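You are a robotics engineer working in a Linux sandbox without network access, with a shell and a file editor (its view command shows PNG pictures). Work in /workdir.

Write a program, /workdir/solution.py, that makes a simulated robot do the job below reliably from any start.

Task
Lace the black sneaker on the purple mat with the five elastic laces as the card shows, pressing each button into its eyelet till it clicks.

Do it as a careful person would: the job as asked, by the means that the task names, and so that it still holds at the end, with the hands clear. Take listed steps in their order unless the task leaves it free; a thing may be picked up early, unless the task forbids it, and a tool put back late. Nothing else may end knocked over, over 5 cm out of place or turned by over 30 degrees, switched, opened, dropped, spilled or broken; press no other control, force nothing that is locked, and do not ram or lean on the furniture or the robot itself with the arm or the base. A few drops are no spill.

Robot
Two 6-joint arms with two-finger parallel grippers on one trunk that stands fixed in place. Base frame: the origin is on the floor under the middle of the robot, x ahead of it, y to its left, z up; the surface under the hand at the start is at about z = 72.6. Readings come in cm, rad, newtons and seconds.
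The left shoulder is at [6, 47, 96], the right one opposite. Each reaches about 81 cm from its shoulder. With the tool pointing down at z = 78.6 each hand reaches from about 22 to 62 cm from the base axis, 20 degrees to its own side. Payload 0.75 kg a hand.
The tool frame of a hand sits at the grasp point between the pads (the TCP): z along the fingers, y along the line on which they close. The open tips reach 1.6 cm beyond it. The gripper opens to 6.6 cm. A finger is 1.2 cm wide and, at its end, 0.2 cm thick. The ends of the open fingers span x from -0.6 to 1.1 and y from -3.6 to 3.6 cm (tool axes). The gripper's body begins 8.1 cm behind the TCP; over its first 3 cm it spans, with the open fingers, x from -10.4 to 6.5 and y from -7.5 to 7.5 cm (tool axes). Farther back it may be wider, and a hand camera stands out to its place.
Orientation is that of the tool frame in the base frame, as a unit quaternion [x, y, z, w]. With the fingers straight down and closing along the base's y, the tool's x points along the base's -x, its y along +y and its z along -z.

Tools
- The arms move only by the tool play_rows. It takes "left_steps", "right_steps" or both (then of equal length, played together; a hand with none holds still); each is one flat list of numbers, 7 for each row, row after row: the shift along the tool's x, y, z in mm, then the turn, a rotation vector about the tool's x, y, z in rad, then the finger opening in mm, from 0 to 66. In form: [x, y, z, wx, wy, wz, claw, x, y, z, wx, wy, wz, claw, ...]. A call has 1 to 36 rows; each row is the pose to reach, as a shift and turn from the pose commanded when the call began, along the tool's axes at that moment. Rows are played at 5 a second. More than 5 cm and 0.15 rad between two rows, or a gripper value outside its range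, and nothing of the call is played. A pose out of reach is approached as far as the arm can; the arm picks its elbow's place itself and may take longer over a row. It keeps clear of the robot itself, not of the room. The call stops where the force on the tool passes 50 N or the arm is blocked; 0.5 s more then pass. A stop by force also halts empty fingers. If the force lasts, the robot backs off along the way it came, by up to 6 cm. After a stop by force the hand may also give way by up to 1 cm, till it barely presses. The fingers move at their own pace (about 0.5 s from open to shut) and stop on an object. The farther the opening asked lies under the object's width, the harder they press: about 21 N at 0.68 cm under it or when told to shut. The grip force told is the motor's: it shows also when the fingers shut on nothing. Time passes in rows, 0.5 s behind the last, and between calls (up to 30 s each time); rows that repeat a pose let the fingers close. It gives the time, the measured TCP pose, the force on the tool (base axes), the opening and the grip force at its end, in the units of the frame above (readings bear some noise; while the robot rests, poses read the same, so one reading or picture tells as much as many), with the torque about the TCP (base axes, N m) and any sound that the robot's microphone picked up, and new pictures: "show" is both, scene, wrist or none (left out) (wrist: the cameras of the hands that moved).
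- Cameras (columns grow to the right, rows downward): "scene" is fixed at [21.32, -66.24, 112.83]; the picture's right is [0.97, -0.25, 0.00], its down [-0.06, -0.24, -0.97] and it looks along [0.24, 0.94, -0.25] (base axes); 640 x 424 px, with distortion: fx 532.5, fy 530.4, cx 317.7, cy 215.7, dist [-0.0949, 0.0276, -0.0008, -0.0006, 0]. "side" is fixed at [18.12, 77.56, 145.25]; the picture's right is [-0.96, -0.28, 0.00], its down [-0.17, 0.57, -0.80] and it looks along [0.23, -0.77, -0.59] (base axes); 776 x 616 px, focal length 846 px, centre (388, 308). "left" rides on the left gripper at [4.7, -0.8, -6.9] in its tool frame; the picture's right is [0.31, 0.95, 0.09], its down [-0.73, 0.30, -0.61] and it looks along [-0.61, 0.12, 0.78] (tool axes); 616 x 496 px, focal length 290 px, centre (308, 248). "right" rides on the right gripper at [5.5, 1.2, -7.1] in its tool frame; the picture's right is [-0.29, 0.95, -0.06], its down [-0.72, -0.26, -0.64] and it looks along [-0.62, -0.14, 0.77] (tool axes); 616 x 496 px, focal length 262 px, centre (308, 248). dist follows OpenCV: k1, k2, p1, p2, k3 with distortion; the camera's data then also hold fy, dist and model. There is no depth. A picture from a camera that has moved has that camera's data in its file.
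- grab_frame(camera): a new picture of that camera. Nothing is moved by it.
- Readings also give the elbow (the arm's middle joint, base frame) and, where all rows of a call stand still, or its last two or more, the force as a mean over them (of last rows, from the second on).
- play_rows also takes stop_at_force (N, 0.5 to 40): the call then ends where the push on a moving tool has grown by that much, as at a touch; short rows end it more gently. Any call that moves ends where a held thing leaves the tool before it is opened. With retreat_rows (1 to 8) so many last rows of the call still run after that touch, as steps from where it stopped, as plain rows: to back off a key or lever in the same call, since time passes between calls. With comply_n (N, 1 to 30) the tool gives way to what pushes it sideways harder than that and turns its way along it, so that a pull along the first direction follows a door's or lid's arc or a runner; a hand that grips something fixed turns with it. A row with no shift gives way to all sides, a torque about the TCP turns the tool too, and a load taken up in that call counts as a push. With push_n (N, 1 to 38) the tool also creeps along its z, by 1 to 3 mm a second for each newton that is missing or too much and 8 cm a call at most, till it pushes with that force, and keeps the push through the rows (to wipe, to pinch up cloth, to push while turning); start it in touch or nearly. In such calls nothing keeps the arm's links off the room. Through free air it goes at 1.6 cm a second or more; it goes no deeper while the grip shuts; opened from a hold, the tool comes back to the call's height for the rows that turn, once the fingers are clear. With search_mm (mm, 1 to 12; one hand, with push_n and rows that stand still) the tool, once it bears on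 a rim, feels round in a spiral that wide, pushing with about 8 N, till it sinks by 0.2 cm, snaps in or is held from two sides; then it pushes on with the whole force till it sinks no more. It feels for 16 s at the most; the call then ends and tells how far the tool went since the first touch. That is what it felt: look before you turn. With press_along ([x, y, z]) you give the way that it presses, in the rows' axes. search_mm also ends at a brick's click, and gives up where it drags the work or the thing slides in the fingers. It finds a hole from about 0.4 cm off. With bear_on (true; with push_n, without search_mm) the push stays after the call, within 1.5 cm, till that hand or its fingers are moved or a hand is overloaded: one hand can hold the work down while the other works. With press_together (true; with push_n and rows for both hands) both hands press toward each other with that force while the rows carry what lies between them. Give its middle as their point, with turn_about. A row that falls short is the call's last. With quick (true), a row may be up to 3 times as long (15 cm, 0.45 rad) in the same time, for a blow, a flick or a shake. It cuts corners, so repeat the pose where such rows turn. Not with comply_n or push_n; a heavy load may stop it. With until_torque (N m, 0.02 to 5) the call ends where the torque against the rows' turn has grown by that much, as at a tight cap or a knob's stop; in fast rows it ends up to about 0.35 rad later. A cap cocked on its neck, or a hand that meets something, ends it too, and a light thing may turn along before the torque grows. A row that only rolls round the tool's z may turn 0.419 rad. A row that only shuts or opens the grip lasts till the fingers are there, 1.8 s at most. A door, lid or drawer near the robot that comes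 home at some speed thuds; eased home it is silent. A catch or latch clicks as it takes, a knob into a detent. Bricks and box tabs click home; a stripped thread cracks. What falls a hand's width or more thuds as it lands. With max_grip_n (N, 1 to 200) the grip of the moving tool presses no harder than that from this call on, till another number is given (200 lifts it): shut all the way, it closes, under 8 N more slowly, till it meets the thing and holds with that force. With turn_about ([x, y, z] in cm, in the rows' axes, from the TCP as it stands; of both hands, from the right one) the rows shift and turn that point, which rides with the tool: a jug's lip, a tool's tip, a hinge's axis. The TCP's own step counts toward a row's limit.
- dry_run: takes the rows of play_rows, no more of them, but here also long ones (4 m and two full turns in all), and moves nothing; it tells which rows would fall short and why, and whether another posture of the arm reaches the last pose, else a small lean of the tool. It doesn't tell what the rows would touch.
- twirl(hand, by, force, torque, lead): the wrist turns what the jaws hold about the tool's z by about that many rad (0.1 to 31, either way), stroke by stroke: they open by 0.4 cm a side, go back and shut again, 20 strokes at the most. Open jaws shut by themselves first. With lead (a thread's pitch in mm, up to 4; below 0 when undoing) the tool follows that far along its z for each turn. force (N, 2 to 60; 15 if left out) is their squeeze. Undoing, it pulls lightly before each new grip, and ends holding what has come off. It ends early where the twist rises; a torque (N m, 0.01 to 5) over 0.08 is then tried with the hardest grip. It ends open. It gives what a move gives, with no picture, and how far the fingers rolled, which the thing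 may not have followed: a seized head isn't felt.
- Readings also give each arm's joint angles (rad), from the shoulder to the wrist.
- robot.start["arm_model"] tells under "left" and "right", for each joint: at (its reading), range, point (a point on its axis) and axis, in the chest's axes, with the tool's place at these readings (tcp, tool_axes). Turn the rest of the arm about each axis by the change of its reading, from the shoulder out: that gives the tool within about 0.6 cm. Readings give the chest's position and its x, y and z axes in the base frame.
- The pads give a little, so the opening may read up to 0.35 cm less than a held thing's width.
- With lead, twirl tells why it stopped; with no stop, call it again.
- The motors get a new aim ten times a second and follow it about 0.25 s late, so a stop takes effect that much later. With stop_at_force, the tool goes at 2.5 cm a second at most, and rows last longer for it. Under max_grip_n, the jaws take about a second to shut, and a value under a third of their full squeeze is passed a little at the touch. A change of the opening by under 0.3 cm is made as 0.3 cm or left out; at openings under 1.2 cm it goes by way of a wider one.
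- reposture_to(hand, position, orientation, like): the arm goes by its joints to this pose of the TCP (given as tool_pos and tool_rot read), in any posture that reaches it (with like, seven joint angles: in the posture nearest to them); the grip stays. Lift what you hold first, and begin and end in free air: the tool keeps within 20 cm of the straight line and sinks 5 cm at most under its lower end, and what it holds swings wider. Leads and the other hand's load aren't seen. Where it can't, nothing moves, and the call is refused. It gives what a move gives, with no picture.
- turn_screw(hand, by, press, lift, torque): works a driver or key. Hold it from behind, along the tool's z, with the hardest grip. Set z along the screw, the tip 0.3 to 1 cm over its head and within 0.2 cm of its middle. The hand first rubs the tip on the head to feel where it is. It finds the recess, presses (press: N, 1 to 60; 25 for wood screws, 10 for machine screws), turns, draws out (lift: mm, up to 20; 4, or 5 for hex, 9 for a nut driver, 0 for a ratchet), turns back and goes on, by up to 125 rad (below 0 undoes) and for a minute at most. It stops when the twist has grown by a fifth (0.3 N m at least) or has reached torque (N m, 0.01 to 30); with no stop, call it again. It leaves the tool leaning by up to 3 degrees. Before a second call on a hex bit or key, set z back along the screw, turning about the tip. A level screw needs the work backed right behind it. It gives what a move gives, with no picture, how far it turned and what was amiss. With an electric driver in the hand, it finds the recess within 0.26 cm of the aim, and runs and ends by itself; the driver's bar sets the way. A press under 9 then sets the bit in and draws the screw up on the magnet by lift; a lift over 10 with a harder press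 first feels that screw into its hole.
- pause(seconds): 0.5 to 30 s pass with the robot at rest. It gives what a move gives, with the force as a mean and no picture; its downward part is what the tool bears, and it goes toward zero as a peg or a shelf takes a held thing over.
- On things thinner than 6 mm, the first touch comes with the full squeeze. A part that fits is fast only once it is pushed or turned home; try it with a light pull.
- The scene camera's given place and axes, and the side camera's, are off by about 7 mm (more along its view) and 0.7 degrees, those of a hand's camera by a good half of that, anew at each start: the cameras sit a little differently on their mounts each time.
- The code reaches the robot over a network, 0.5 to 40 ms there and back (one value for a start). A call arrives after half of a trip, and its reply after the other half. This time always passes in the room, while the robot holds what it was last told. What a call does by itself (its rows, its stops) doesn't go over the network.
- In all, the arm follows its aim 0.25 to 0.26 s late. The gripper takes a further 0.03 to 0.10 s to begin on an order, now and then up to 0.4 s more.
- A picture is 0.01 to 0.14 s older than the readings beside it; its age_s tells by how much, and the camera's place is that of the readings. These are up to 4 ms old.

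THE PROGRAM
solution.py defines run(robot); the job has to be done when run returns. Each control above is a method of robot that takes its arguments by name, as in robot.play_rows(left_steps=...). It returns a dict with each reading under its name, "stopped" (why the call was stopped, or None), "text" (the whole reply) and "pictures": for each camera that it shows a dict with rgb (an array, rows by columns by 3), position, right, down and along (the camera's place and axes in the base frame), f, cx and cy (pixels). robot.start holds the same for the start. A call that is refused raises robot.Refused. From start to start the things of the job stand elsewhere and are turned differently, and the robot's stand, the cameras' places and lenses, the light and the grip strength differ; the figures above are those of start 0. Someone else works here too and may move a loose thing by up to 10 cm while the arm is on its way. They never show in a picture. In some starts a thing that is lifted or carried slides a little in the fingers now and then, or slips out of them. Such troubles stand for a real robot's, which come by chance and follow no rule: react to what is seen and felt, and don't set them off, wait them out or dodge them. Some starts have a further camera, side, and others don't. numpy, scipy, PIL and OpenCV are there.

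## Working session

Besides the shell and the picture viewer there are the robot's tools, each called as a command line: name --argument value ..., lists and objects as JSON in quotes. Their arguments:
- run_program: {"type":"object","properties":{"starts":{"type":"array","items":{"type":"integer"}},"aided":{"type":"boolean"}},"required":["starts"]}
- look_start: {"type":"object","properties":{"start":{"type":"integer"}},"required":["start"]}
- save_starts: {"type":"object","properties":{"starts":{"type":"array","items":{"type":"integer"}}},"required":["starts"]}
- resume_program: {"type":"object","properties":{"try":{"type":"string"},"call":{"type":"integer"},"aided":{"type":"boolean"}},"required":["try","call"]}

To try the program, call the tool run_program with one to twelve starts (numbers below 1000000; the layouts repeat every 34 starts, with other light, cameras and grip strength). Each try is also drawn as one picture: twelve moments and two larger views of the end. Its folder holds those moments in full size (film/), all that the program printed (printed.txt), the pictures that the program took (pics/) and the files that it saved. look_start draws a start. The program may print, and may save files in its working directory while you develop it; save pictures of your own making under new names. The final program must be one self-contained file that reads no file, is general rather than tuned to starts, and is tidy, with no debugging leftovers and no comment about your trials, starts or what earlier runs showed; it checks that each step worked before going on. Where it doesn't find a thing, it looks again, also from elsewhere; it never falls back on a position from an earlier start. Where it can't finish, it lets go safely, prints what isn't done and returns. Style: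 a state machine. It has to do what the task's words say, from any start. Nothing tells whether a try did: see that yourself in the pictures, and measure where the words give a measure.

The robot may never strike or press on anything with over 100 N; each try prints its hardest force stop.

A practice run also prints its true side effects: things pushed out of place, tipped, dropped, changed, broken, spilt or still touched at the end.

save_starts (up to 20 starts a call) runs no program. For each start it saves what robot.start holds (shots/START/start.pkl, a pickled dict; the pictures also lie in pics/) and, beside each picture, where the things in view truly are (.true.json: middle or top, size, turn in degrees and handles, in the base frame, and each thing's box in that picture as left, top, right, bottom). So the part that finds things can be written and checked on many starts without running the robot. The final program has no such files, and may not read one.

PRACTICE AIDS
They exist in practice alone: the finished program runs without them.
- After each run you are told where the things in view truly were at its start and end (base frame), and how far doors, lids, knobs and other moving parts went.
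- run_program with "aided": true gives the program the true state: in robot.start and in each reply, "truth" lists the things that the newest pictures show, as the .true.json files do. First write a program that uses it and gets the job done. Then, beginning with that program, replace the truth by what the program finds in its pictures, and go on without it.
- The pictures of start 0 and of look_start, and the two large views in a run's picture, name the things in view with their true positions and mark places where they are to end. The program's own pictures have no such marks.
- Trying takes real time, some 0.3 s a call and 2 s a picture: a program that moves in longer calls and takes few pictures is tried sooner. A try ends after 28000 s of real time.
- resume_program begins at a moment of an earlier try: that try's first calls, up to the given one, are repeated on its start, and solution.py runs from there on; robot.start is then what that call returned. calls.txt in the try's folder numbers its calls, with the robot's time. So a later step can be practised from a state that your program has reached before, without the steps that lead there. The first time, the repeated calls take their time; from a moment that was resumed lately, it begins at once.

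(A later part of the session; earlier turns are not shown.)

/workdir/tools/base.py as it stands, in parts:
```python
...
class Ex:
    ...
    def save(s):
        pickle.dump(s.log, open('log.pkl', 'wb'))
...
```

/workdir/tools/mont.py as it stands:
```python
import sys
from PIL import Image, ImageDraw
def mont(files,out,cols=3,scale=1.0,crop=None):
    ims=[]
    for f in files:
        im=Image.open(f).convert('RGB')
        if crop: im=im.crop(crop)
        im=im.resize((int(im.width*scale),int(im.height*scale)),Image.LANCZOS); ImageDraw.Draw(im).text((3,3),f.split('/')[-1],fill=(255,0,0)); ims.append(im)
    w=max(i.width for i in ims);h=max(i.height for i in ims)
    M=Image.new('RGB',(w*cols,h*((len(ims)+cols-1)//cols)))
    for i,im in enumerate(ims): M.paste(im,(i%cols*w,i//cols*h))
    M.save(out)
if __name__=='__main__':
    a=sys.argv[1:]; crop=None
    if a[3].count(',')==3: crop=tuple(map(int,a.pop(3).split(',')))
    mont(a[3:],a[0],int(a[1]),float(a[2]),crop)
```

run_program --starts '[7,11,4,18]' --aided true

```text
start 7: the program ran to its end; ended at 84 s after 41 calls; force stops 0; side effects: none; picture: runs/006_start7/film.png
truly, at the start (base frame, cm): white elastic lace middle [42.0, 13.0, 74.8]; white lace button middle [41.8, 15.1, 74.6], turned -85.0 degrees; white lace button middle [42.2, 10.9, 74.6], turned -85.0 degrees; orange elastic lace middle [35.0, 12.4, 74.8]; orange lace button middle [34.8, 14.9, 74.6], turned -85.0 degrees; orange lace button middle [35.2, 9.9, 74.6], turned -85.0 degrees; orange elastic lace middle [45.5, 13.3, 74.8]; orange lace button middle [45.3, 15.8, 74.6], turned -85.0 degrees; orange lace button middle [45.7, 10.7, 74.6], turned -85.0 degrees; blue elastic lace middle [49.0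, 13.5, 74.8]; blue lace button middle [48.7, 16.3, 74.6], turned -85.0 degrees; blue lace button middle [49.2, 10.8, 74.6], turned -85.0 degrees; blue elastic lace middle [38.5, 12.7, 74.8]; blue lace button middle [38.3, 15.4, 74.6], turned -85.0 degrees; blue lace button middle [38.7, 10.0, 74.6], turned -85.0 degrees; lasted sneaker middle [42.8, -5.7, 78.1], turned 175.0 degrees
truly, at the end (base frame, cm): white elastic lace middle [42.0, 13.0, 74.8]; white lace button middle [41.8, 15.1, 74.6], turned -85.0 degrees; white lace button middle [42.2, 10.9, 74.6], turned -85.0 degrees; orange elastic lace middle [35.0, 12.4, 74.8]; orange lace button middle [34.8, 14.9, 74.6], turned -85.0 degrees; orange lace button middle [35.2, 9.9, 74.6], turned -85.0 degrees; orange elastic lace middle [45.5, 13.3, 74.8]; orange lace button middle [45.3, 15.8, 74.6], turned -85.0 degrees; orange lace button middle [45.7, 10.7, 74.6], turned -85.0 degrees; blue elastic lace middle [49.0, 13.5, 74.8]; blue lace button middle [48.7, 16.3, 74.6], turned -85.0 degrees; blue lace button middle [49.2, 10.8, 74.6], turned -85.0 degrees; blue elastic lace middle [38.5, 12.7, 74.8]; blue lace button middle [38.3, 15.4, 74.6], turned -85.0 degrees; blue lace button middle [38.7, 10.0, 74.6], turned -85.0 degrees; yellow duster middle [34.9, -28.8, 72.8], its own corners [[47.3, -42.2, 72.8], [48.4, -16.5, 72.8], [22.5, -15.5, 72.8], [21.6, -41.1, 72.8]], 99% lying open
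[ 0.8 -0.7  0.1] F [1.8, 3.3, 4.1] gap 6.59 g 0.0 stop None
[24] v8 t=51.2 right pos [45.72 -9.54 86.94] err [0.28 0.41 0.84] rerr [ 0.8 -0.7 -0.3] F [3.1, 2.9, 3.2] gap 6.59 g 0.0 stop None
[25] v9 t=55.1 right pos [42.08 -9.06 84.57] err [-0.46 -0.37 -1.53] rerr [-1.3  1.7 -0. ] F [2.8, 1.8, -5.9] gap 6.59 g 0.0 stop None
[26] v10 t=58.4 right pos [43.32 -7.97 86.41] err [-0.3  -0.19 -0.69] rerr [-0.4  0.8 -0.1] F [-6.1, -4.2, -3.8] gap 6.59 g 0.1 stop None
[27] v11 t=60.1 right pos [43.87 -5.45 87.8 ] err [0.07 0.34 1.2 ] rerr [ 1.1 -0.4 -0.1] F [1.9, 1.4, 3.9] gap 6.59 g 0.1 stop None
[28] v12 t=64.0 right pos [43.19 -9.07 90.46] err [-0.34 -0.29 -1.64] rerr [-1.2  1.7  0.1] F [-0.8, 0.4, -7.7] gap 6.59 g 0.1 stop None
[29] park t=66.8 right pos [ 33.36 -29.73  99.78] err [ 0.36  0.27 -0.22] rerr [ 0.5  0.2 -0.1] F [10.4, 7.4, 0.6] gap 6.59 g 0.1 stop None
[30] cal t=68.7 left pos [39.91 24.25 90.24] err [-0.09  0.25  0.24] rerr [-0.1  0.3  0.2] F [-8.3, 6.3, 0.6] gap 6.59 g 0.1 stop None
[31] cal t=70.0 left pos [39.98 24.21 90.24] err [-0.02  0.21  0.24] rerr [0.  0.2 0.2] F [-8.2, 6.0, -1.2] gap 5.0 g 0.1 stop None
[32] cal t=71.3 left pos [39.98 24.21 90.24] err [-0.02  0.21  0.24] rerr [0.1 0.1 0.1] F [-6.0, 5.2, -0.2] gap 3.51 g 0.1 stop None
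[33] cal t=72.6 left pos [39.95 24.16 90.24] err [-0.05  0.16  0.24] rerr [0.  0.2 0.2] F [-4.6, 2.5, 0.2] gap 2.21 g 0.1 stop None
[34] cal t=73.9 left pos [39.98 24.2  90.24] err [-0.02  0.2   0.24] rerr [0.1 0.1 0.2] F [-5.5, 3.9, 0.0] gap 1.2 g 0.0 stop None
[35] cal t=75.2 left pos [39.96 24.14 90.23] err [-0.04  0.14  0.23] rerr [-0.1  0.2  0.2] F [-5.0, 3.0, 2.1] gap 0.0 g 21.2 stop None
[36] cal t=77.2 right pos [ 39.68 -25.12  90.35] err [-0.32 -0.12  0.35] rerr [0.5 0.1 0. ] F [-9.6, -6.7, -0.2] gap 6.59 g 0.2 stop None
[37] cal t=78.7 right pos [ 39.67 -25.1   90.35] err [-0.33 -0.1   0.35] rerr [0.6 0.1 0. ] F [-9.7, -6.8, -1.1] gap 5.0 g 0.2 stop None
[38] cal t=80.0 right pos [ 39.66 -25.07  90.35] err [-0.34 -0.07  0.35] rerr [0.6 0.1 0. ] F [-9.9, -6.5, -0.6] gap 3.51 g 0.2 stop None
[39] cal t=81.1 right pos [ 39.7  -25.05  90.35] err [-0.3  -0.05  0.35] rerr [0.7 0.1 0. ] F [-11.0, -5.7, -0.6] gap 2.21 g 0.0 stop None
[40] cal t=82.4 right pos [ 39.84 -24.98  90.33] err [-0.16  0.02  0.33] rerr [0.7 0.1 0. ] F [-10.4, -6.3, -1.3] gap 1.2 g 0.1 stop None
[41] cal t=83.7 right pos [ 39.84 -25.    90.33] err [-0.16  0.    0.33] rerr [0.6 0.1 0. ] F [-10.7, -6.6, -2.4] gap 0.0 g 21.3 stop None

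start 11: the program ran to its end; ended at 84 s after 41 calls; force stops 0; side effects: none; picture: runs/006_start11/film.png
truly, at the start (base frame, cm): white elastic lace middle [52.6, 13.4, 74.9]; white lace button middle [52.8, 15.5, 74.7], turned -94.0 degrees; white lace button middle [52.4, 11.3, 74.7], turned -94.0 degrees; orange elastic lace middle [45.6, 13.9, 74.9]; orange lace button middle [45.8, 16.5, 74.7], turned -94.0 degrees; orange lace button middle [45.4, 11.4, 74.7], turned -94.0 degrees; orange elastic lace middle [56.1, 13.1, 74.9]; orange lace button middle [56.3, 15.7, 74.7], turned -94.0 degrees; orange lace button middle [55.9, 10.6, 74.7], turned -94.0 degrees; blue elastic lace middle [59.6, 12.9, 74.9]; blue lace button middle [59.8, 15.6, 74.7], turned -94.0 degrees; blue lace button middle [59.4, 10.1, 74.7], turned -94.0 degrees; blue elastic lace middle [49.1, 13.7, 74.9]; blue lace button middle [49.3, 16.4, 74.7], turned -94.0 degrees; blue lace button middle [48.9, 11.0, 74.7], turned -94.0 degrees; lasted sneaker middle [39.9, -4.9, 78.2], turned 178.0 degrees
truly, at the end (base frame, cm): white elastic lace middle [52.6, 13.4, 74.9]; white lace button middle [52.8, 15.5, 74.7], turned -94.0 degrees; white lace button middle [52.4, 11.3, 74.7], turned -94.0 degrees; orange elastic lace middle [45.6, 13.9, 74.9]; orange lace button middle [45.8, 16.5, 74.7], turned -94.0 degrees; orange lace button middle [45.4, 11.4, 74.7], turned -94.0 degrees; orange elastic lace middle [56.1, 13.1, 74.9]; orange lace button middle [56.3, 15.7, 74.7], turned -94.0 degrees; orange lace button middle [55.9, 10.6, 74.7], turned -94.0 degrees; blue elastic lace middle [59.6, 12.9, 74.9]; blue lace button middle [59.8, 15.6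, 74.7], turned -94.0 degrees; blue lace button middle [59.4, 10.1, 74.7], turned -94.0 degrees; blue elastic lace middle [49.1, 13.7, 74.9]; blue lace button middle [49.3, 16.4, 74.7], turned -94.0 degrees; blue lace button middle [48.9, 11.0, 74.7], turned -94.0 degrees; yellow duster middle [36.0, -27.9, 72.9], its own corners [[48.8, -40.9, 72.9], [49.1, -15.2, 72.9], [23.2, -14.9, 72.9], [23.1, -40.6, 72.9]], 99% lying open
err [0.14 0.39 0.96] rerr [ 0.3 -0.5  0.2] F [2.7, 3.3, 5.0] gap 6.6 g 0.1 stop None
[24] v8 t=51.2 right pos [42.97 -8.53 86.92] err [0.21 0.47 0.72] rerr [ 0.4 -0.3 -0.1] F [1.0, 1.0, 3.9] gap 6.6 g 0.1 stop None
[25] v9 t=55.1 right pos [39.47 -8.24 84.93] err [-0.33 -0.34 -1.27] rerr [-1.3  1.6 -0.2] F [1.4, 1.5, -5.2] gap 6.6 g 0.0 stop None
[26] v10 t=58.4 right pos [40.61 -7.04 86.81] err [-0.22 -0.11 -0.39] rerr [-0.2  0.5  0.1] F [-3.9, -3.9, -1.9] gap 6.6 g 0.0 stop None
[27] v11 t=60.1 right pos [41.13 -4.53 87.68] err [0.23 0.4  0.98] rerr [ 0.7 -0.8  0.1] F [1.5, 1.5, 3.5] gap 6.6 g 0.0 stop None
[28] v12 t=64.1 right pos [40.56 -8.06 90.86] err [-0.23 -0.13 -1.34] rerr [-1.1  1.1  0.4] F [-0.4, 1.6, -5.9] gap 6.6 g 0.0 stop None
[29] park t=66.8 right pos [ 32.98 -29.64  99.89] err [-0.02  0.36 -0.11] rerr [0.6 0.3 0. ] F [7.9, 5.6, 0.8] gap 6.6 g 0.0 stop None
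[30] cal t=68.7 left pos [39.92 24.18 90.17] err [-0.08  0.18  0.17] rerr [0.2 0.2 0.1] F [-9.3, 7.1, -0.6] gap 6.6 g 0.1 stop None
[31] cal t=70.1 left pos [39.98 24.11 90.12] err [-0.02  0.11  0.12] rerr [0.2 0.2 0.1] F [-10.0, 6.5, -0.3] gap 4.99 g 0.2 stop None
[32] cal t=71.4 left pos [39.99 24.1  90.14] err [-0.01  0.1   0.14] rerr [0.2 0.2 0.1] F [-8.7, 6.1, -0.3] gap 3.49 g 0.0 stop None
[33] cal t=72.7 left pos [39.99 24.09 90.14] err [-0.01  0.09  0.14] rerr [0.2 0.2 0.1] F [-7.8, 5.6, -0.8] gap 2.21 g 0.1 stop None
[34] cal t=73.9 left pos [40.   24.08 90.15] err [0.   0.08 0.15] rerr [0.2 0.1 0.1] F [-9.4, 6.4, 0.3] gap 1.2 g 0.1 stop None
[35] cal t=75.2 left pos [40.01 24.07 90.16] err [0.01 0.07 0.16] rerr [0.1 0.1 0.1] F [-9.8, 5.8, -1.0] gap 0.0 g 17.6 stop None
[36] cal t=77.1 right pos [ 39.71 -25.01  90.44] err [-0.29 -0.01  0.44] rerr [0.5 0.3 0. ] F [-9.0, -6.3, 1.3] gap 6.6 g 0.0 stop None
[37] cal t=78.5 right pos [ 39.81 -24.94  90.45] err [-0.19  0.06  0.45] rerr [0.5 0.2 0. ] F [-7.9, -6.5, -1.6] gap 4.99 g 0.1 stop None
[38] cal t=79.8 right pos [ 39.81 -24.93  90.45] err [-0.19  0.07  0.45] rerr [0.5 0.2 0. ] F [-5.4, -3.8, 1.2] gap 3.49 g 0.1 stop None
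[39] cal t=81.1 right pos [ 39.8  -24.92  90.45] err [-0.2   0.08  0.45] rerr [0.5 0.2 0. ] F [-5.1, -3.3, 0.5] gap 2.21 g 0.0 stop None
[40] cal t=82.5 right pos [ 39.79 -24.91  90.45] err [-0.21  0.09  0.45] rerr [0.5 0.2 0. ] F [-5.4, -4.8, 0.9] gap 1.2 g 0.0 stop None
[41] cal t=83.8 right pos [ 39.79 -24.91  90.45] err [-0.21  0.09  0.45] rerr [0.5 0.2 0. ] F [-4.2, -3.3, -0.6] gap 0.0 g 18.1 stop None

start 4: the program ran to its end; ended at 86 s after 41 calls; force stops 0; side effects: none; picture: runs/006_start4/film.png
truly, at the start (base frame, cm): white elastic lace middle [43.5, 18.2, 75.4]; white lace button middle [43.3, 20.3, 75.2], turned -84.0 degrees; white lace button middle [43.7, 16.1, 75.2], turned -84.0 degrees; orange elastic lace middle [36.5, 17.5, 75.4]; orange lace button middle [36.3, 20.0, 75.2], turned -84.0 degrees; orange lace button middle [36.8, 15.0, 75.2], turned -84.0 degrees; orange elastic lace middle [47.0, 18.5, 75.4]; orange lace button middle [46.7, 21.1, 75.2], turned -84.0 degrees; orange lace button middle [47.2, 16.0, 75.2], turned -84.0 degrees; blue elastic lace middle [50.5, 18.9, 75.4]; blue lace button middle [50.2, 21.6, 75.2], turned -84.0 degrees; blue lace button middle [50.7, 16.2, 75.2], turned -84.0 degrees; blue elastic lace middle [40.0, 17.9, 75.4]; blue lace button middle [39.7, 20.6, 75.2], turned -84.0 degrees; blue lace button middle [40.3, 15.1, 75.2], turned -84.0 degrees; lasted sneaker middle [42.4, 1.8, 78.7], turned -171.0 degrees
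truly, at the end (base frame, cm): white elastic lace middle [43.5, 18.2, 75.4]; white lace button middle [43.3, 20.3, 75.2], turned -84.0 degrees; white lace button middle [43.7, 16.1, 75.2], turned -84.0 degrees; orange elastic lace middle [36.5, 17.5, 75.4]; orange lace button middle [36.3, 20.0, 75.2], turned -84.0 degrees; orange lace button middle [36.8, 15.0, 75.2], turned -84.0 degrees; orange elastic lace middle [47.0, 18.5, 75.4]; orange lace button middle [46.7, 21.1, 75.2], turned -84.0 degrees; orange lace button middle [47.2, 16.0, 75.2], turned -84.0 degrees; blue elastic lace middle [50.5, 18.9, 75.4]; blue lace button middle [50.2, 21.6, 75.2], turned -84.0 degrees; blue lace button middle [50.7, 16.2, 75.2], turned -84.0 degrees; blue elastic lace middle [40.0, 17.9, 75.4]; blue lace button middle [39.7, 20.6, 75.2], turned -84.0 degrees; blue lace button middle [40.3, 15.1, 75.2], turned -84.0 degrees; yellow duster middle [38.1, -24.0, 73.4], its own corners [[52.5, -35.3, 73.5], [49.6, -9.7, 73.5], [23.8, -12.7, 73.5], [26.9, -38.1, 73.5]], 99% lying open
1] F [1.7, 3.0, 4.4] gap 6.59 g 0.1 stop None
[24] v8 t=51.9 right pos [45.95 -1.66 87.3 ] err [-0.04  0.02  0.6 ] rerr [ 0.1 -0.2 -0. ] F [-6.9, -3.9, 4.7] gap 6.59 g 0.0 stop None
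[25] v9 t=55.8 right pos [42.78 -1.28 85.27] err [-0.09 -0.12 -1.43] rerr [-0.8  1.6 -0.3] F [12.6, 11.5, -3.5] gap 6.59 g 0.1 stop None
[26] v10 t=59.2 right pos [43.67 -0.18 87.49] err [-0.03 -0.16 -0.21] rerr [-0.2  0.4 -0.2] F [-8.0, -9.6, -1.5] gap 6.59 g 0.0 stop None
[27] v11 t=60.9 right pos [43.46  2.21 88.21] err [0.07 0.25 1.01] rerr [ 0.6 -0.2 -0. ] F [-1.0, -0.1, 4.6] gap 6.59 g 0.1 stop None
[28] v12 t=64.9 right pos [43.44 -1.14 90.76] err [-0.42 -0.13 -1.94] rerr [-1.4  1.6  0.5] F [3.2, 3.1, -4.0] gap 6.59 g 0.0 stop None
[29] park t=68.3 right pos [ 33.06 -29.82  99.78] err [ 0.06  0.18 -0.22] rerr [ 0.6  0.6 -0.1] F [7.4, 5.2, -0.5] gap 6.59 g 0.1 stop None
[30] cal t=70.2 left pos [39.77 24.24 90.3 ] err [-0.23  0.24  0.3 ] rerr [0.2 0.1 0.1] F [-9.5, 6.1, 0.2] gap 6.59 g 0.0 stop None
[31] cal t=71.5 left pos [39.76 24.2  90.26] err [-0.24  0.2   0.26] rerr [0.3 0.  0.1] F [-9.6, 6.8, -0.8] gap 4.99 g 0.1 stop None
[32] cal t=72.7 left pos [39.81 24.08 90.25] err [-0.19  0.08  0.25] rerr [ 0.1 -0.2  0.1] F [-5.9, 4.1, -0.2] gap 3.49 g 0.1 stop None
[33] cal t=74.1 left pos [39.8  24.05 90.25] err [-0.2   0.05  0.25] rerr [ 0.  -0.1  0.2] F [-5.2, 3.7, 0.1] gap 2.21 g 0.1 stop None
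[34] cal t=75.4 left pos [39.84 24.11 90.25] err [-0.16  0.11  0.25] rerr [ 0.2 -0.3  0.2] F [-5.1, 3.5, 0.3] gap 1.22 g 0.0 stop None
[35] cal t=76.8 left pos [39.82 24.09 90.25] err [-0.18  0.09  0.25] rerr [ 0.1 -0.2  0.2] F [-6.5, 3.0, 0.9] gap 0.0 g 20.6 stop None
[36] cal t=78.8 right pos [ 39.69 -25.25  90.28] err [-0.31 -0.25  0.28] rerr [0.7 0.5 0. ] F [-8.8, -5.6, -0.2] gap 6.59 g 0.0 stop None
[37] cal t=80.1 right pos [ 39.83 -25.18  90.32] err [-0.17 -0.18  0.32] rerr [0.9 0.  0. ] F [-4.3, -3.1, 1.3] gap 4.99 g 0.1 stop None
[38] cal t=81.5 right pos [ 39.8  -25.13  90.32] err [-0.2  -0.13  0.32] rerr [0.7 0.  0. ] F [-6.4, -4.5, 0.0] gap 3.49 g 0.1 stop None
[39] cal t=82.8 right pos [ 39.76 -25.08  90.31] err [-0.24 -0.08  0.31] rerr [0.8 0.  0. ] F [-6.1, -3.4, 0.0] gap 2.21 g 0.1 stop None
[40] cal t=84.2 right pos [ 39.79 -25.12  90.31] err [-0.21 -0.12  0.31] rerr [ 0.7 -0.1  0. ] F [-4.8, -3.4, 2.0] gap 1.22 g 0.1 stop None
[41] cal t=85.5 right pos [ 39.76 -25.09  90.31] err [-0.24 -0.09  0.31] rerr [0.8 0.  0. ] F [-6.3, -4.0, -0.6] gap 0.0 g 19.9 stop None

start 18: the program ran to its end; ended at 85 s after 41 calls; force stops 0; side effects: none; picture: runs/006_start18/film.png
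truly, at the start (base frame, cm): white elastic lace middle [52.4, 10.0, 75.4]; white lace button middle [52.6, 12.1, 75.2], turned -96.0 degrees; white lace button middle [52.1, 8.0, 75.2], turned -96.0 degrees; orange elastic lace middle [45.4, 10.8, 75.4]; orange lace button middle [45.7, 13.4, 75.2], turned -96.0 degrees; orange lace button middle [45.1, 8.3, 75.2], turned -96.0 degrees; orange elastic lace middle [55.8, 9.7, 75.4]; orange lace button middle [56.1, 12.2, 75.2], turned -96.0 degrees; orange lace button middle [55.5, 7.1, 75.2], turned -96.0 degrees; blue elastic lace middle [59.3, 9.3, 75.4]; blue lace button middle [59.6, 12.0, 75.2], turned -96.0 degrees; blue lace button middle [59.0, 6.6, 75.2], turned -96.0 degrees; blue elastic lace middle [48.9, 10.4, 75.4]; blue lace button middle [49.2, 13.1, 75.2], turned -96.0 degrees; blue lace button middle [48.6, 7.7, 75.2], turned -96.0 degrees; lasted sneaker middle [39.5, -6.3, 78.7], turned 179.0 degrees
truly, at the end (base frame, cm): white elastic lace middle [52.4, 10.0, 75.4]; white lace button middle [52.6, 12.1, 75.2], turned -96.0 degrees; white lace button middle [52.1, 8.0, 75.2], turned -96.0 degrees; orange elastic lace middle [45.4, 10.8, 75.4]; orange lace button middle [45.7, 13.4, 75.2], turned -96.0 degrees; orange lace button middle [45.1, 8.3, 75.2], turned -96.0 degrees; orange elastic lace middle [55.8, 9.7, 75.4]; orange lace button middle [56.1, 12.2, 75.2], turned -96.0 degrees; orange lace button middle [55.5, 7.1, 75.2], turned -96.0 degrees; blue elastic lace middle [59.3, 9.3, 75.4]; blue lace button middle [59.6, 12.0, 75.2], turned -96.0 degrees; blue lace button middle [59.0, 6.6, 75.2], turned -96.0 degrees; blue elastic lace middle [48.9, 10.4, 75.4]; blue lace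 button middle [49.2, 13.1, 75.2], turned -96.0 degrees; blue lace button middle [48.6, 7.7, 75.2], turned -96.0 degrees; yellow duster middle [35.1, -29.0, 73.4], its own corners [[47.8, -42.1, 73.5], [48.4, -16.4, 73.5], [22.5, -15.8, 73.5], [22.0, -41.5, 73.5]], 99% lying open
[ 0.8 -0.8  0.1] F [1.6, 2.5, 4.5] gap 6.6 g 0.1 stop None
[24] v8 t=51.6 right pos [ 42.68 -10.01  87.49] err [0.25 0.34 0.79] rerr [ 0.9 -0.5  0. ] F [1.2, 2.1, 3.1] gap 6.6 g 0.1 stop None
[25] v9 t=55.5 right pos [39.42 -9.46 85.77] err [-0.03 -0.16 -0.93] rerr [-0.4  1.  -0.1] F [6.4, 4.1, -4.2] gap 6.6 g 0.1 stop None
[26] v10 t=58.9 right pos [40.24 -8.52 87.27] err [-0.22 -0.2  -0.43] rerr [-0.4  0.6  0.4] F [-2.5, -1.2, -2.8] gap 6.6 g 0.0 stop None
[27] v11 t=60.6 right pos [40.57 -6.03 88.18] err [0.07 0.29 0.98] rerr [ 0.8 -0.8  0.3] F [3.0, 1.8, 3.7] gap 6.6 g 0.0 stop None
[28] v12 t=64.6 right pos [40.17 -9.46 91.33] err [-0.28 -0.14 -1.37] rerr [-1.1  1.1  0.2] F [-1.4, 0.3, -7.3] gap 6.6 g 0.1 stop None
[29] park t=67.3 right pos [ 33.11 -29.61  99.79] err [ 0.11  0.39 -0.21] rerr [0.6 0.5 0.2] F [7.6, 5.8, 0.3] gap 6.6 g 0.1 stop None
[30] cal t=69.3 left pos [39.82 24.33 90.46] err [-0.18  0.33  0.46] rerr [-0.3  0.1 -0.1] F [-7.4, 5.5, 1.0] gap 6.6 g 0.1 stop None
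[31] cal t=70.6 left pos [39.81 24.24 90.41] err [-0.19  0.24  0.41] rerr [-0.2  0.   0. ] F [-7.0, 4.1, 0.9] gap 5.01 g 0.0 stop None
[32] cal t=72.0 left pos [39.83 24.15 90.48] err [-0.17  0.15  0.48] rerr [-0.3  0.   0. ] F [-8.4, 5.8, -0.8] gap 3.51 g 0.2 stop None
[33] cal t=73.3 left pos [39.9  24.19 90.47] err [-0.1   0.19  0.47] rerr [-0.3 -0.2  0. ] F [-1.9, 2.0, 1.7] gap 2.19 g 0.1 stop None
[34] cal t=74.7 left pos [39.94 24.16 90.43] err [-0.06  0.16  0.43] rerr [-0.2  0.   0. ] F [-8.7, 5.8, -0.8] gap 1.2 g 0.0 stop None
[35] cal t=76.0 left pos [39.91 24.1  90.42] err [-0.09  0.1   0.42] rerr [-0.3  0.   0. ] F [-4.9, 3.6, 0.3] gap 0.0 g 20.4 stop None
[36] cal t=78.0 right pos [ 39.73 -25.02  90.23] err [-0.27 -0.02  0.23] rerr [0.6 0.3 0.2] F [-9.9, -7.2, 1.5] gap 6.6 g 0.0 stop None
[37] cal t=79.3 right pos [ 39.72 -24.94  90.21] err [-0.28  0.06  0.21] rerr [0.5 0.1 0.2] F [-9.5, -5.9, -0.9] gap 5.01 g 0.1 stop None
[38] cal t=80.7 right pos [ 39.83 -24.88  90.19] err [-0.17  0.12  0.19] rerr [0.5 0.1 0.2] F [-9.1, -7.3, -1.7] gap 3.51 g 0.1 stop None
[39] cal t=82.0 right pos [ 39.82 -24.86  90.19] err [-0.18  0.14  0.19] rerr [0.6 0.1 0.2] F [-8.5, -6.0, -1.0] gap 2.19 g 0.0 stop None
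[40] cal t=83.4 right pos [ 39.81 -24.84  90.18] err [-0.19  0.16  0.18] rerr [0.6 0.2 0.2] F [-9.6, -6.3, -1.1] gap 1.2 g 0.0 stop None
[41] cal t=84.7 right pos [ 39.86 -24.8   90.2 ] err [-0.14  0.2   0.2 ] rerr [0.7 0.1 0.2] F [-6.8, -4.2, -1.0] gap 0.0 g 20.2 stop None
```

```bash
cd /workdir; P=runs/006_start7/pics; python3 tools/mont.py view/a.png 4 0.75 $(ls $P/*_left.png | sed 1d | head -12)
```

```text
(no output)
```

View /workdir/view/a.png

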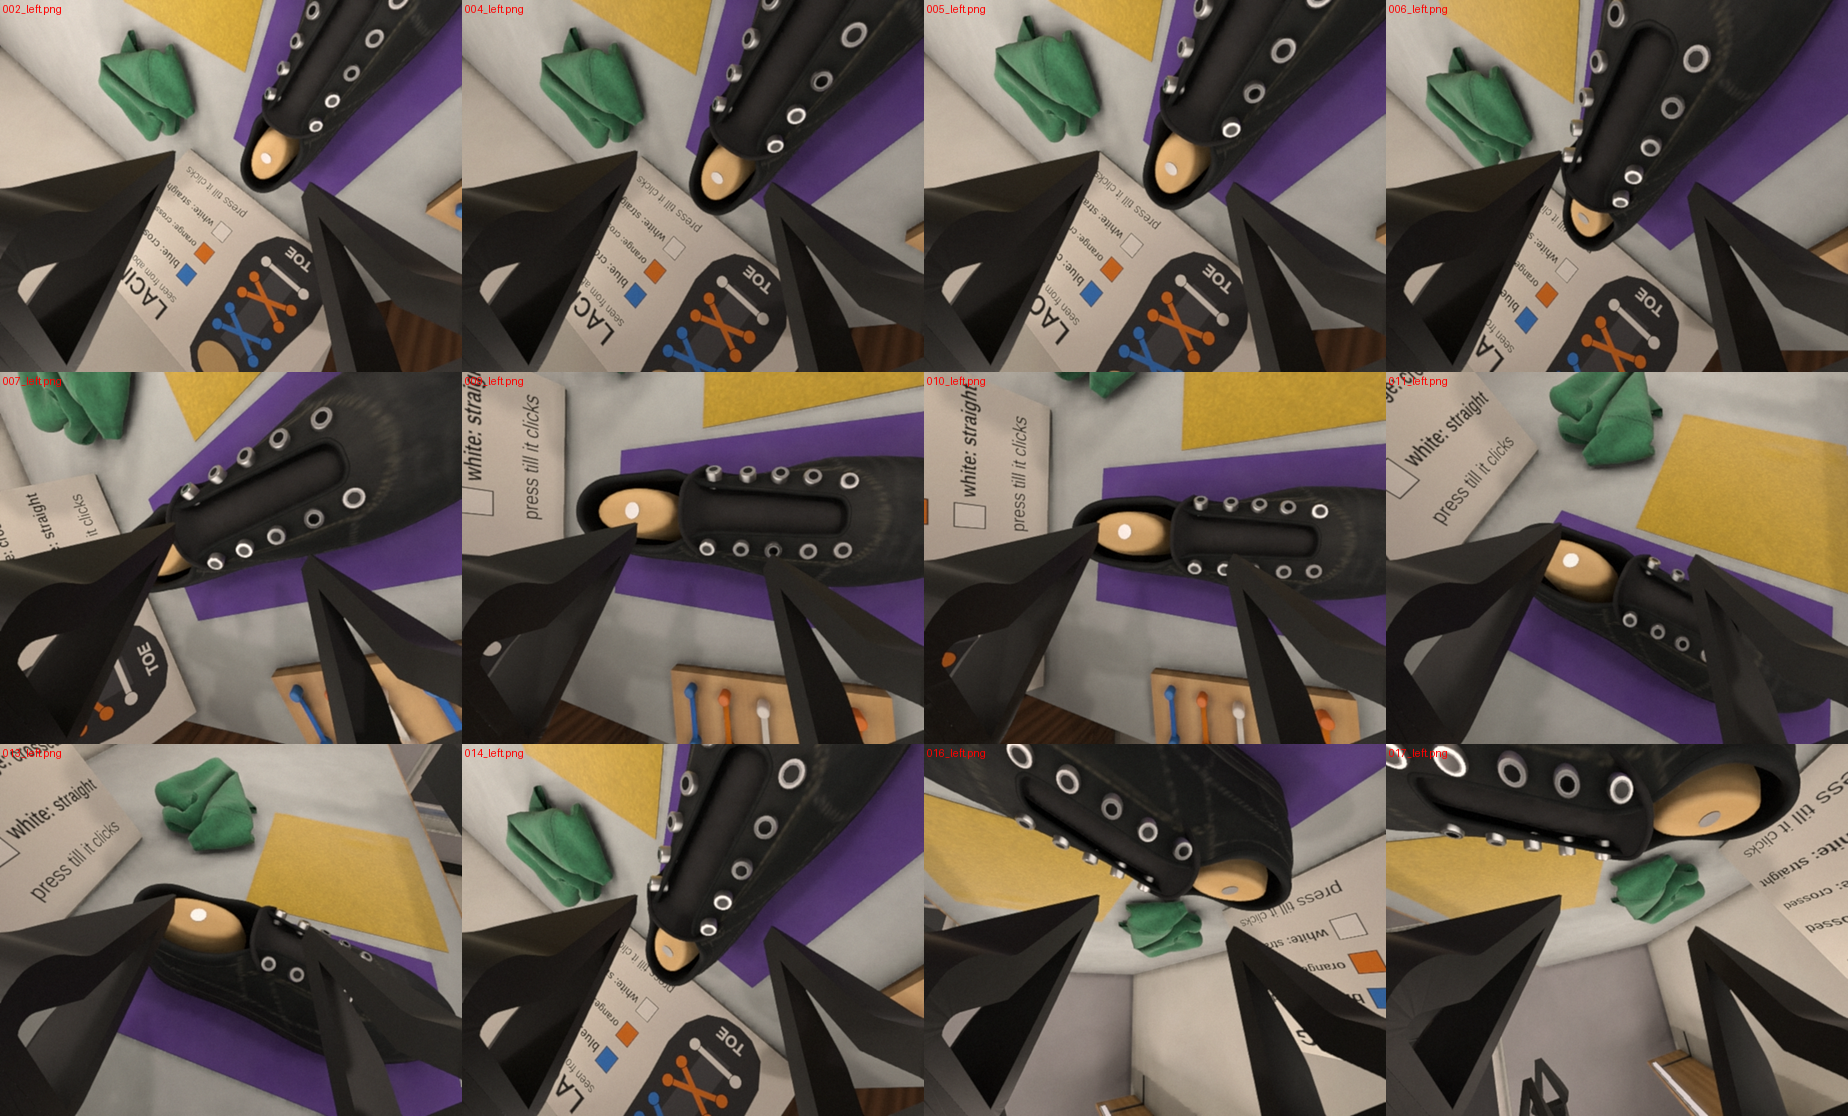

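```bash
cd /workdir; python3 - <<'E'
import sys; sys.path.insert(0,'tools')
from PIL import Image
P='runs/006_start7/pics/'
M=Image.new('RGB',(1600,1000))
M.paste(Image.open(P+'017_left.png').crop((0,0,400,170)).resize((1600,680),Image.BICUBIC),(0,0))
M.paste(Image.open(P+'008_left.png').crop((310,115,550,163)).resize((1600,320),Image.BICUBIC),(0,680))
M.save('view/a.png')
E
```

```text
Traceback (most recent call last):
  File "<stdin>", line 6, in <module>
FileNotFoundError: [Errno 2] No such file or directory: 'runs/006_start7/pics/008_left.png'
```

View /workdir/view/a.png

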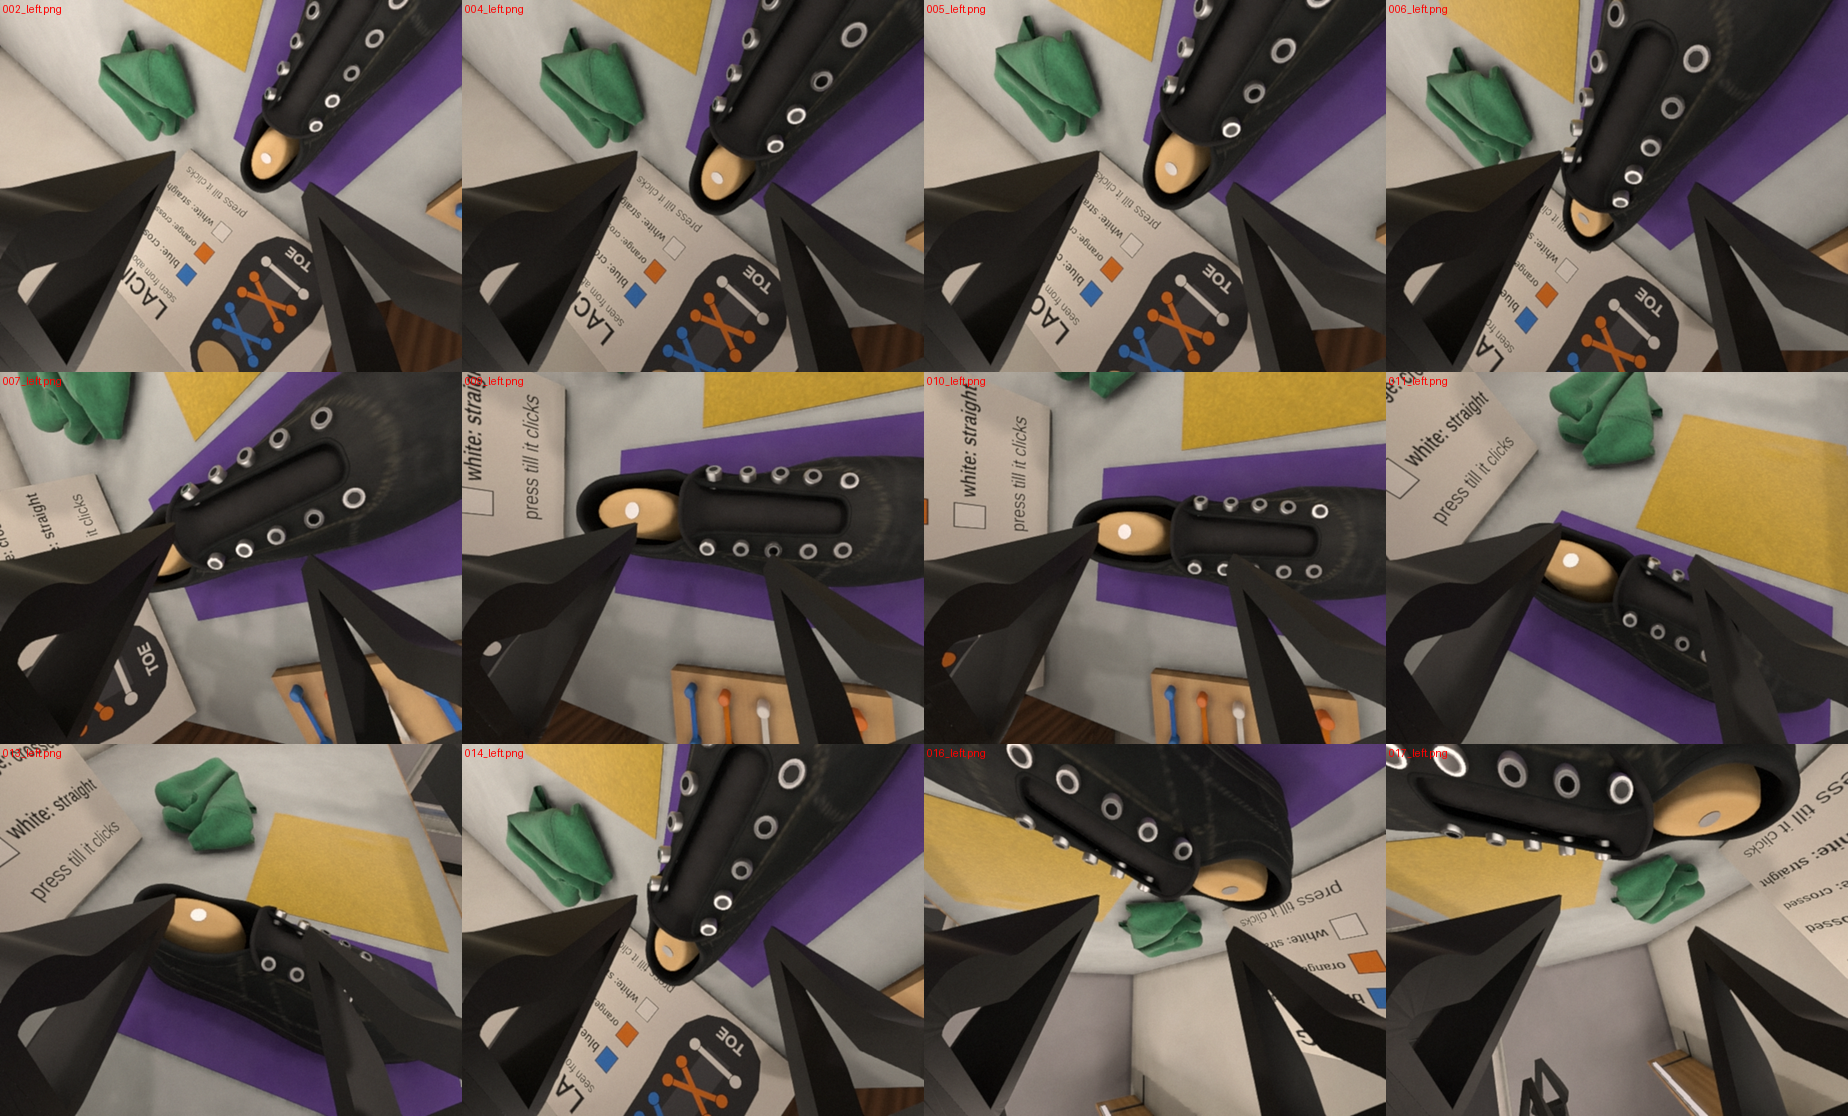

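```bash
cd /workdir; python3 - <<'E'
from PIL import Image
P='runs/006_start7/pics/'
M=Image.new('RGB',(1200,760))
M.paste(Image.open(P+'017_left.png').crop((0,0,400,170)).resize((1200,510),Image.BICUBIC),(0,0))
M.paste(Image.open(P+'009_left.png').crop((310,115,550,165)).resize((1200,250),Image.BICUBIC),(0,510))
M.save('view/c.png')
E
```

```text
(no output)
```

View /workdir/view/c.png

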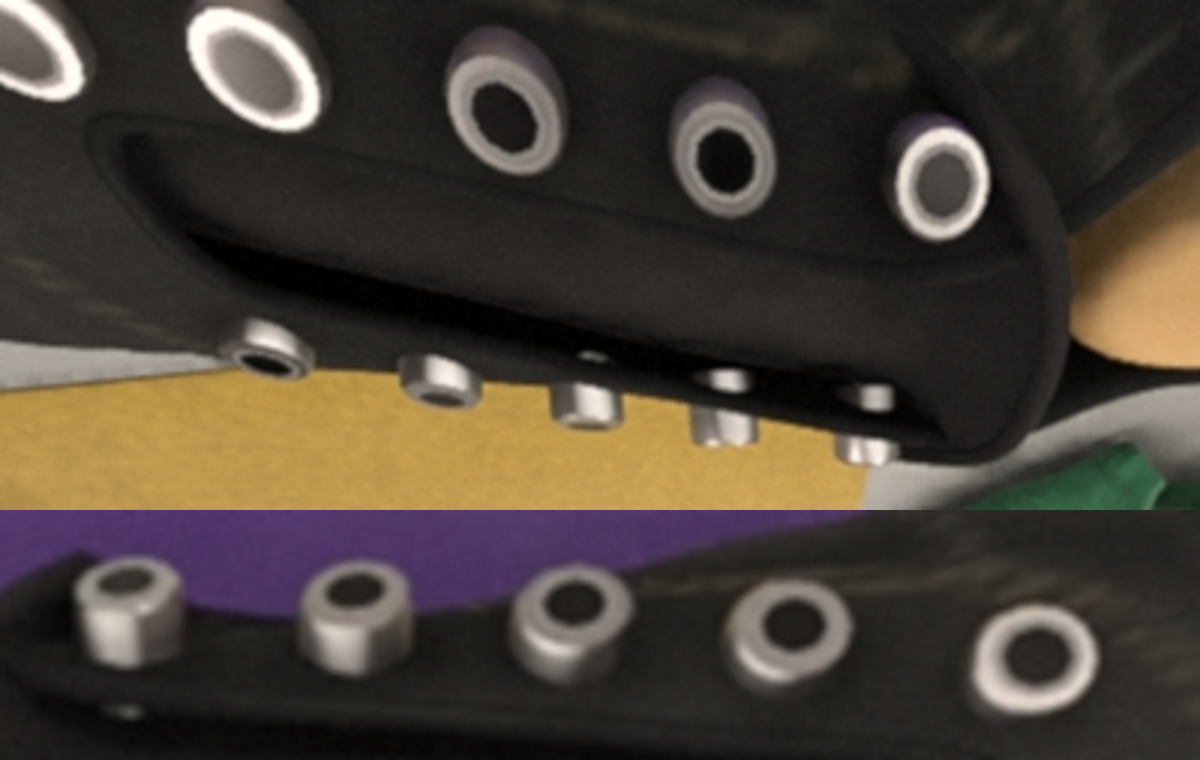

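```bash
cd /workdir; cat > tools/rings.py <<'E'
import numpy as np, cv2
def find_rings(rgb):
    """Dark discs inside a bright rim: rows of (u, v, long radius, short radius, angle, levels)."""
    grey = cv2.resize(rgb.min(axis=2), None, fx=2, fy=2, interpolation=cv2.INTER_CUBIC)
    grey = cv2.GaussianBlur(grey, (0, 0), 0.8)
    seen = []
    for level in np.unique(np.geomspace(24, 235, 26).astype(int)):
        contours, tree = cv2.findContours((grey > level).astype(np.uint8), cv2.RETR_CCOMP, cv2.CHAIN_APPROX_NONE)
        for k, c in enumerate(contours):
            if tree[0][k][3] < 0 or not 8 <= len(c) <= 220:
                continue
            m = cv2.moments(c)
            if m['m00'] < 6:
                continue
            val, vec = np.linalg.eigh(np.array([[m['mu20'], m['mu11']], [m['mu11'], m['mu02']]]) / m['m00'])
            b, a = 2 * np.sqrt(np.maximum(val, 1e-6))
            if b < 0.25 * a or m['m00'] < 0.96 * np.pi * a * b:
                continue
            seen.append((m['m10'] / m['m00'] / 2 - 0.25, m['m01'] / m['m00'] / 2 - 0.25, a / 2 - 0.2, b / 2 - 0.2,
                         np.arctan2(vec[1, 1], vec[0, 1]), level))
    groups = []
    for s in seen:
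        for g in groups:
            if abs(g[-1][0] - s[0]) + abs(g[-1][1] - s[1]) < 1.0 + 0.3 * s[2]:
                g.append(s)
                break
        else:
            groups.append([s])
    out = []
    for g in groups:
        if len(g) >= 3:
            lv = np.array([s[5] for s in g], float)
            mid = g[int(np.argmin(abs(lv - (lv[0] + lv[-1]) / 2)))]
            out.append([*mid[:5], len(g)])
    return np.array(out).reshape(-1, 6)
E
cat > tools/data.py <<'E'
import pickle, json, glob, numpy as np
from scipy.spatial.transform import Rotation as Rot
def truth_of(s):
    th={}
    for f in glob.glob(f'/workdir/shots/{s}/pics/*.true.json'):
        for t in json.load(open(f))['things']: th[(t['name'],tuple(t['centre']))]=t
    return list(th.values())
def shoe_of(s):
    t=[t for t in truth_of(s) if 'sneaker' in t['name']]
    if not t: return None
    t=t[0]; return Rot.from_euler('z',t['yaw']+180,degrees=True).as_matrix(), np.array(t['centre'])
def start_of(s): return pickle.load(open(f'/workdir/shots/{s}/start.pkl','rb'))
def camR(p): return np.c_[p['right'],p['down'],p['along']]
E
cat > tools/det0.py <<'E'
import sys,time; sys.path.insert(0,'tools')
from data import *; from rings import *
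V=[]
for s in range(34):
    if shoe_of(s): V.append(dict(s=s,h='right',tag='start',pic=start_of(s)['pictures']['right']))
for s in (7,11,4,18):
    for tag,rep,cmd in pickle.load(open(f'runs/006_start{s}/log.pkl','rb')):
        if tag[0]=='v':
            for h,p in rep['pictures'].items(): V.append(dict(s=s,h=h,tag=tag,pic=p,rep={k:v for k,v in rep.items() if k!='pictures'}))
t=time.time()
for v in V: v['d']=find_rings(v['pic']['rgb'])
print((time.time()-t)/len(V),[len(v['d']) for v in V])
pickle.dump(V,open('view/V.pkl','wb'))
v=[v for v in V if v['s']==7 and v['tag']=='v5'][0]; p=v['pic']
S,c=shoe_of(7)
for d in v['d']:
    r=camR(p)@np.array([(d[0]-p['cx'])/p['f'],(d[1]-p['cy'])/p['f'],1]); P=p['position']+r*(c[2]+3-p['position'][2])/r[2]
    print(d.round(1),(S.T@(P-c)).round(1))
E
python3 tools/det0.py
```

```text
0.40913667963511907 [29, 72, 51, 35, 59, 17, 32, 39, 44, 49, 55, 44, 44, 44, 22, 44, 31, 39, 37, 17, 22, 43, 37, 16, 81, 18, 44, 39, 42, 13, 23, 26, 26, 28, 23, 25, 23, 27, 30, 22, 25, 39, 28, 63, 66, 58, 58, 32, 15, 14, 14, 19, 62, 22, 15, 60, 59, 52, 45, 39, 27, 15, 27, 25, 23, 44, 35, 48, 62, 67, 70, 55, 63, 30, 13, 16, 14, 11, 65, 20, 15, 65, 45, 62, 48, 56, 54, 40, 46, 53, 52, 48, 43, 67, 50, 66, 51, 51, 50, 24, 14, 16, 10, 11, 56, 17, 11, 57, 15, 20, 22, 26, 18, 15, 25, 24, 18, 30, 25, 34, 21, 41, 45, 45, 46, 34, 14, 12, 21, 18, 44, 24, 15, 53]
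[414.8 238.7   4.9   4.6   2.9   3. ] [-1.6  2.9  3. ]
[371.2 236.9   5.7   4.9  -3.1  17. ] [0.2 2.9 3. ]
[ 22.5 141.2   1.6   0.8  -2.9   5. ] [26. -3.  3.]
[468.4 137.5   6.3   5.3   3.1  17. ] [-3.3 -1.1  3. ]
[ 22.8 132.8   1.4   0.7  -2.8   4. ] [25.9 -3.6  3. ]
[424.5 133.2   6.    4.3   3.1  16. ] [-1.7 -1.4  3. ]
[28.9 19.   1.3  0.7  2.3  3. ] [ 24.5 -11.2   3. ]
[ 11.  134.8   1.6   0.9  -2.9   7. ] [27.4 -3.6  3. ]
[380.6 130.7   5.8   3.3   3.   15. ] [ 0.1 -1.6  3. ]
[21.2  9.8  1.8  0.5 -2.8  3. ] [ 25.3 -12.    3. ]
[10.9 43.3  1.6  0.6 -2.8  3. ] [ 26.8 -10.    3. ]
[507.9 237.5   6.8   5.8   2.8  15. ] [-4.8  2.7  3. ]
[517.1 143.8   7.1   6.2   3.1  17. ] [-4.9 -0.8  3. ]
[461.8 239.1   6.5   5.7   2.7  13. ] [-3.3  2.8  3. ]
[87.2 96.1  1.1  0.6  0.9  4. ] [18.7 -5.3  3. ]
[ 87.  130.1   1.1   0.9   0.9   4. ] [18.8 -3.2  3. ]
[22.9 82.5  2.2  1.4 -2.7 14. ] [25.6 -7.1  3. ]
[10.8 79.4  2.1  1.5 -2.6 14. ] [27.1 -7.5  3. ]
[334.7 128.9   5.4   2.5   3.    9. ] [ 2.1 -1.9  3. ]
[  3.  106.    1.7   1.3  -2.4  13. ] [28.3 -5.8  3. ]
[ 2.2 17.5  1.5  1.1  1.  10. ] [ 27.7 -12.    3. ]
[326.  236.2   5.9   4.7  -2.9  10. ] [2.3 3.  3. ]
[ 81.3 122.8   1.4   1.3   0.8   5. ] [19.3 -3.7  3. ]
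[ 81.2 100.2   1.3   1.3   0.    5. ] [19.2 -5.1  3. ]
[81.4 64.4  1.4  1.2  1.   5. ] [19.1 -7.3  3. ]
```

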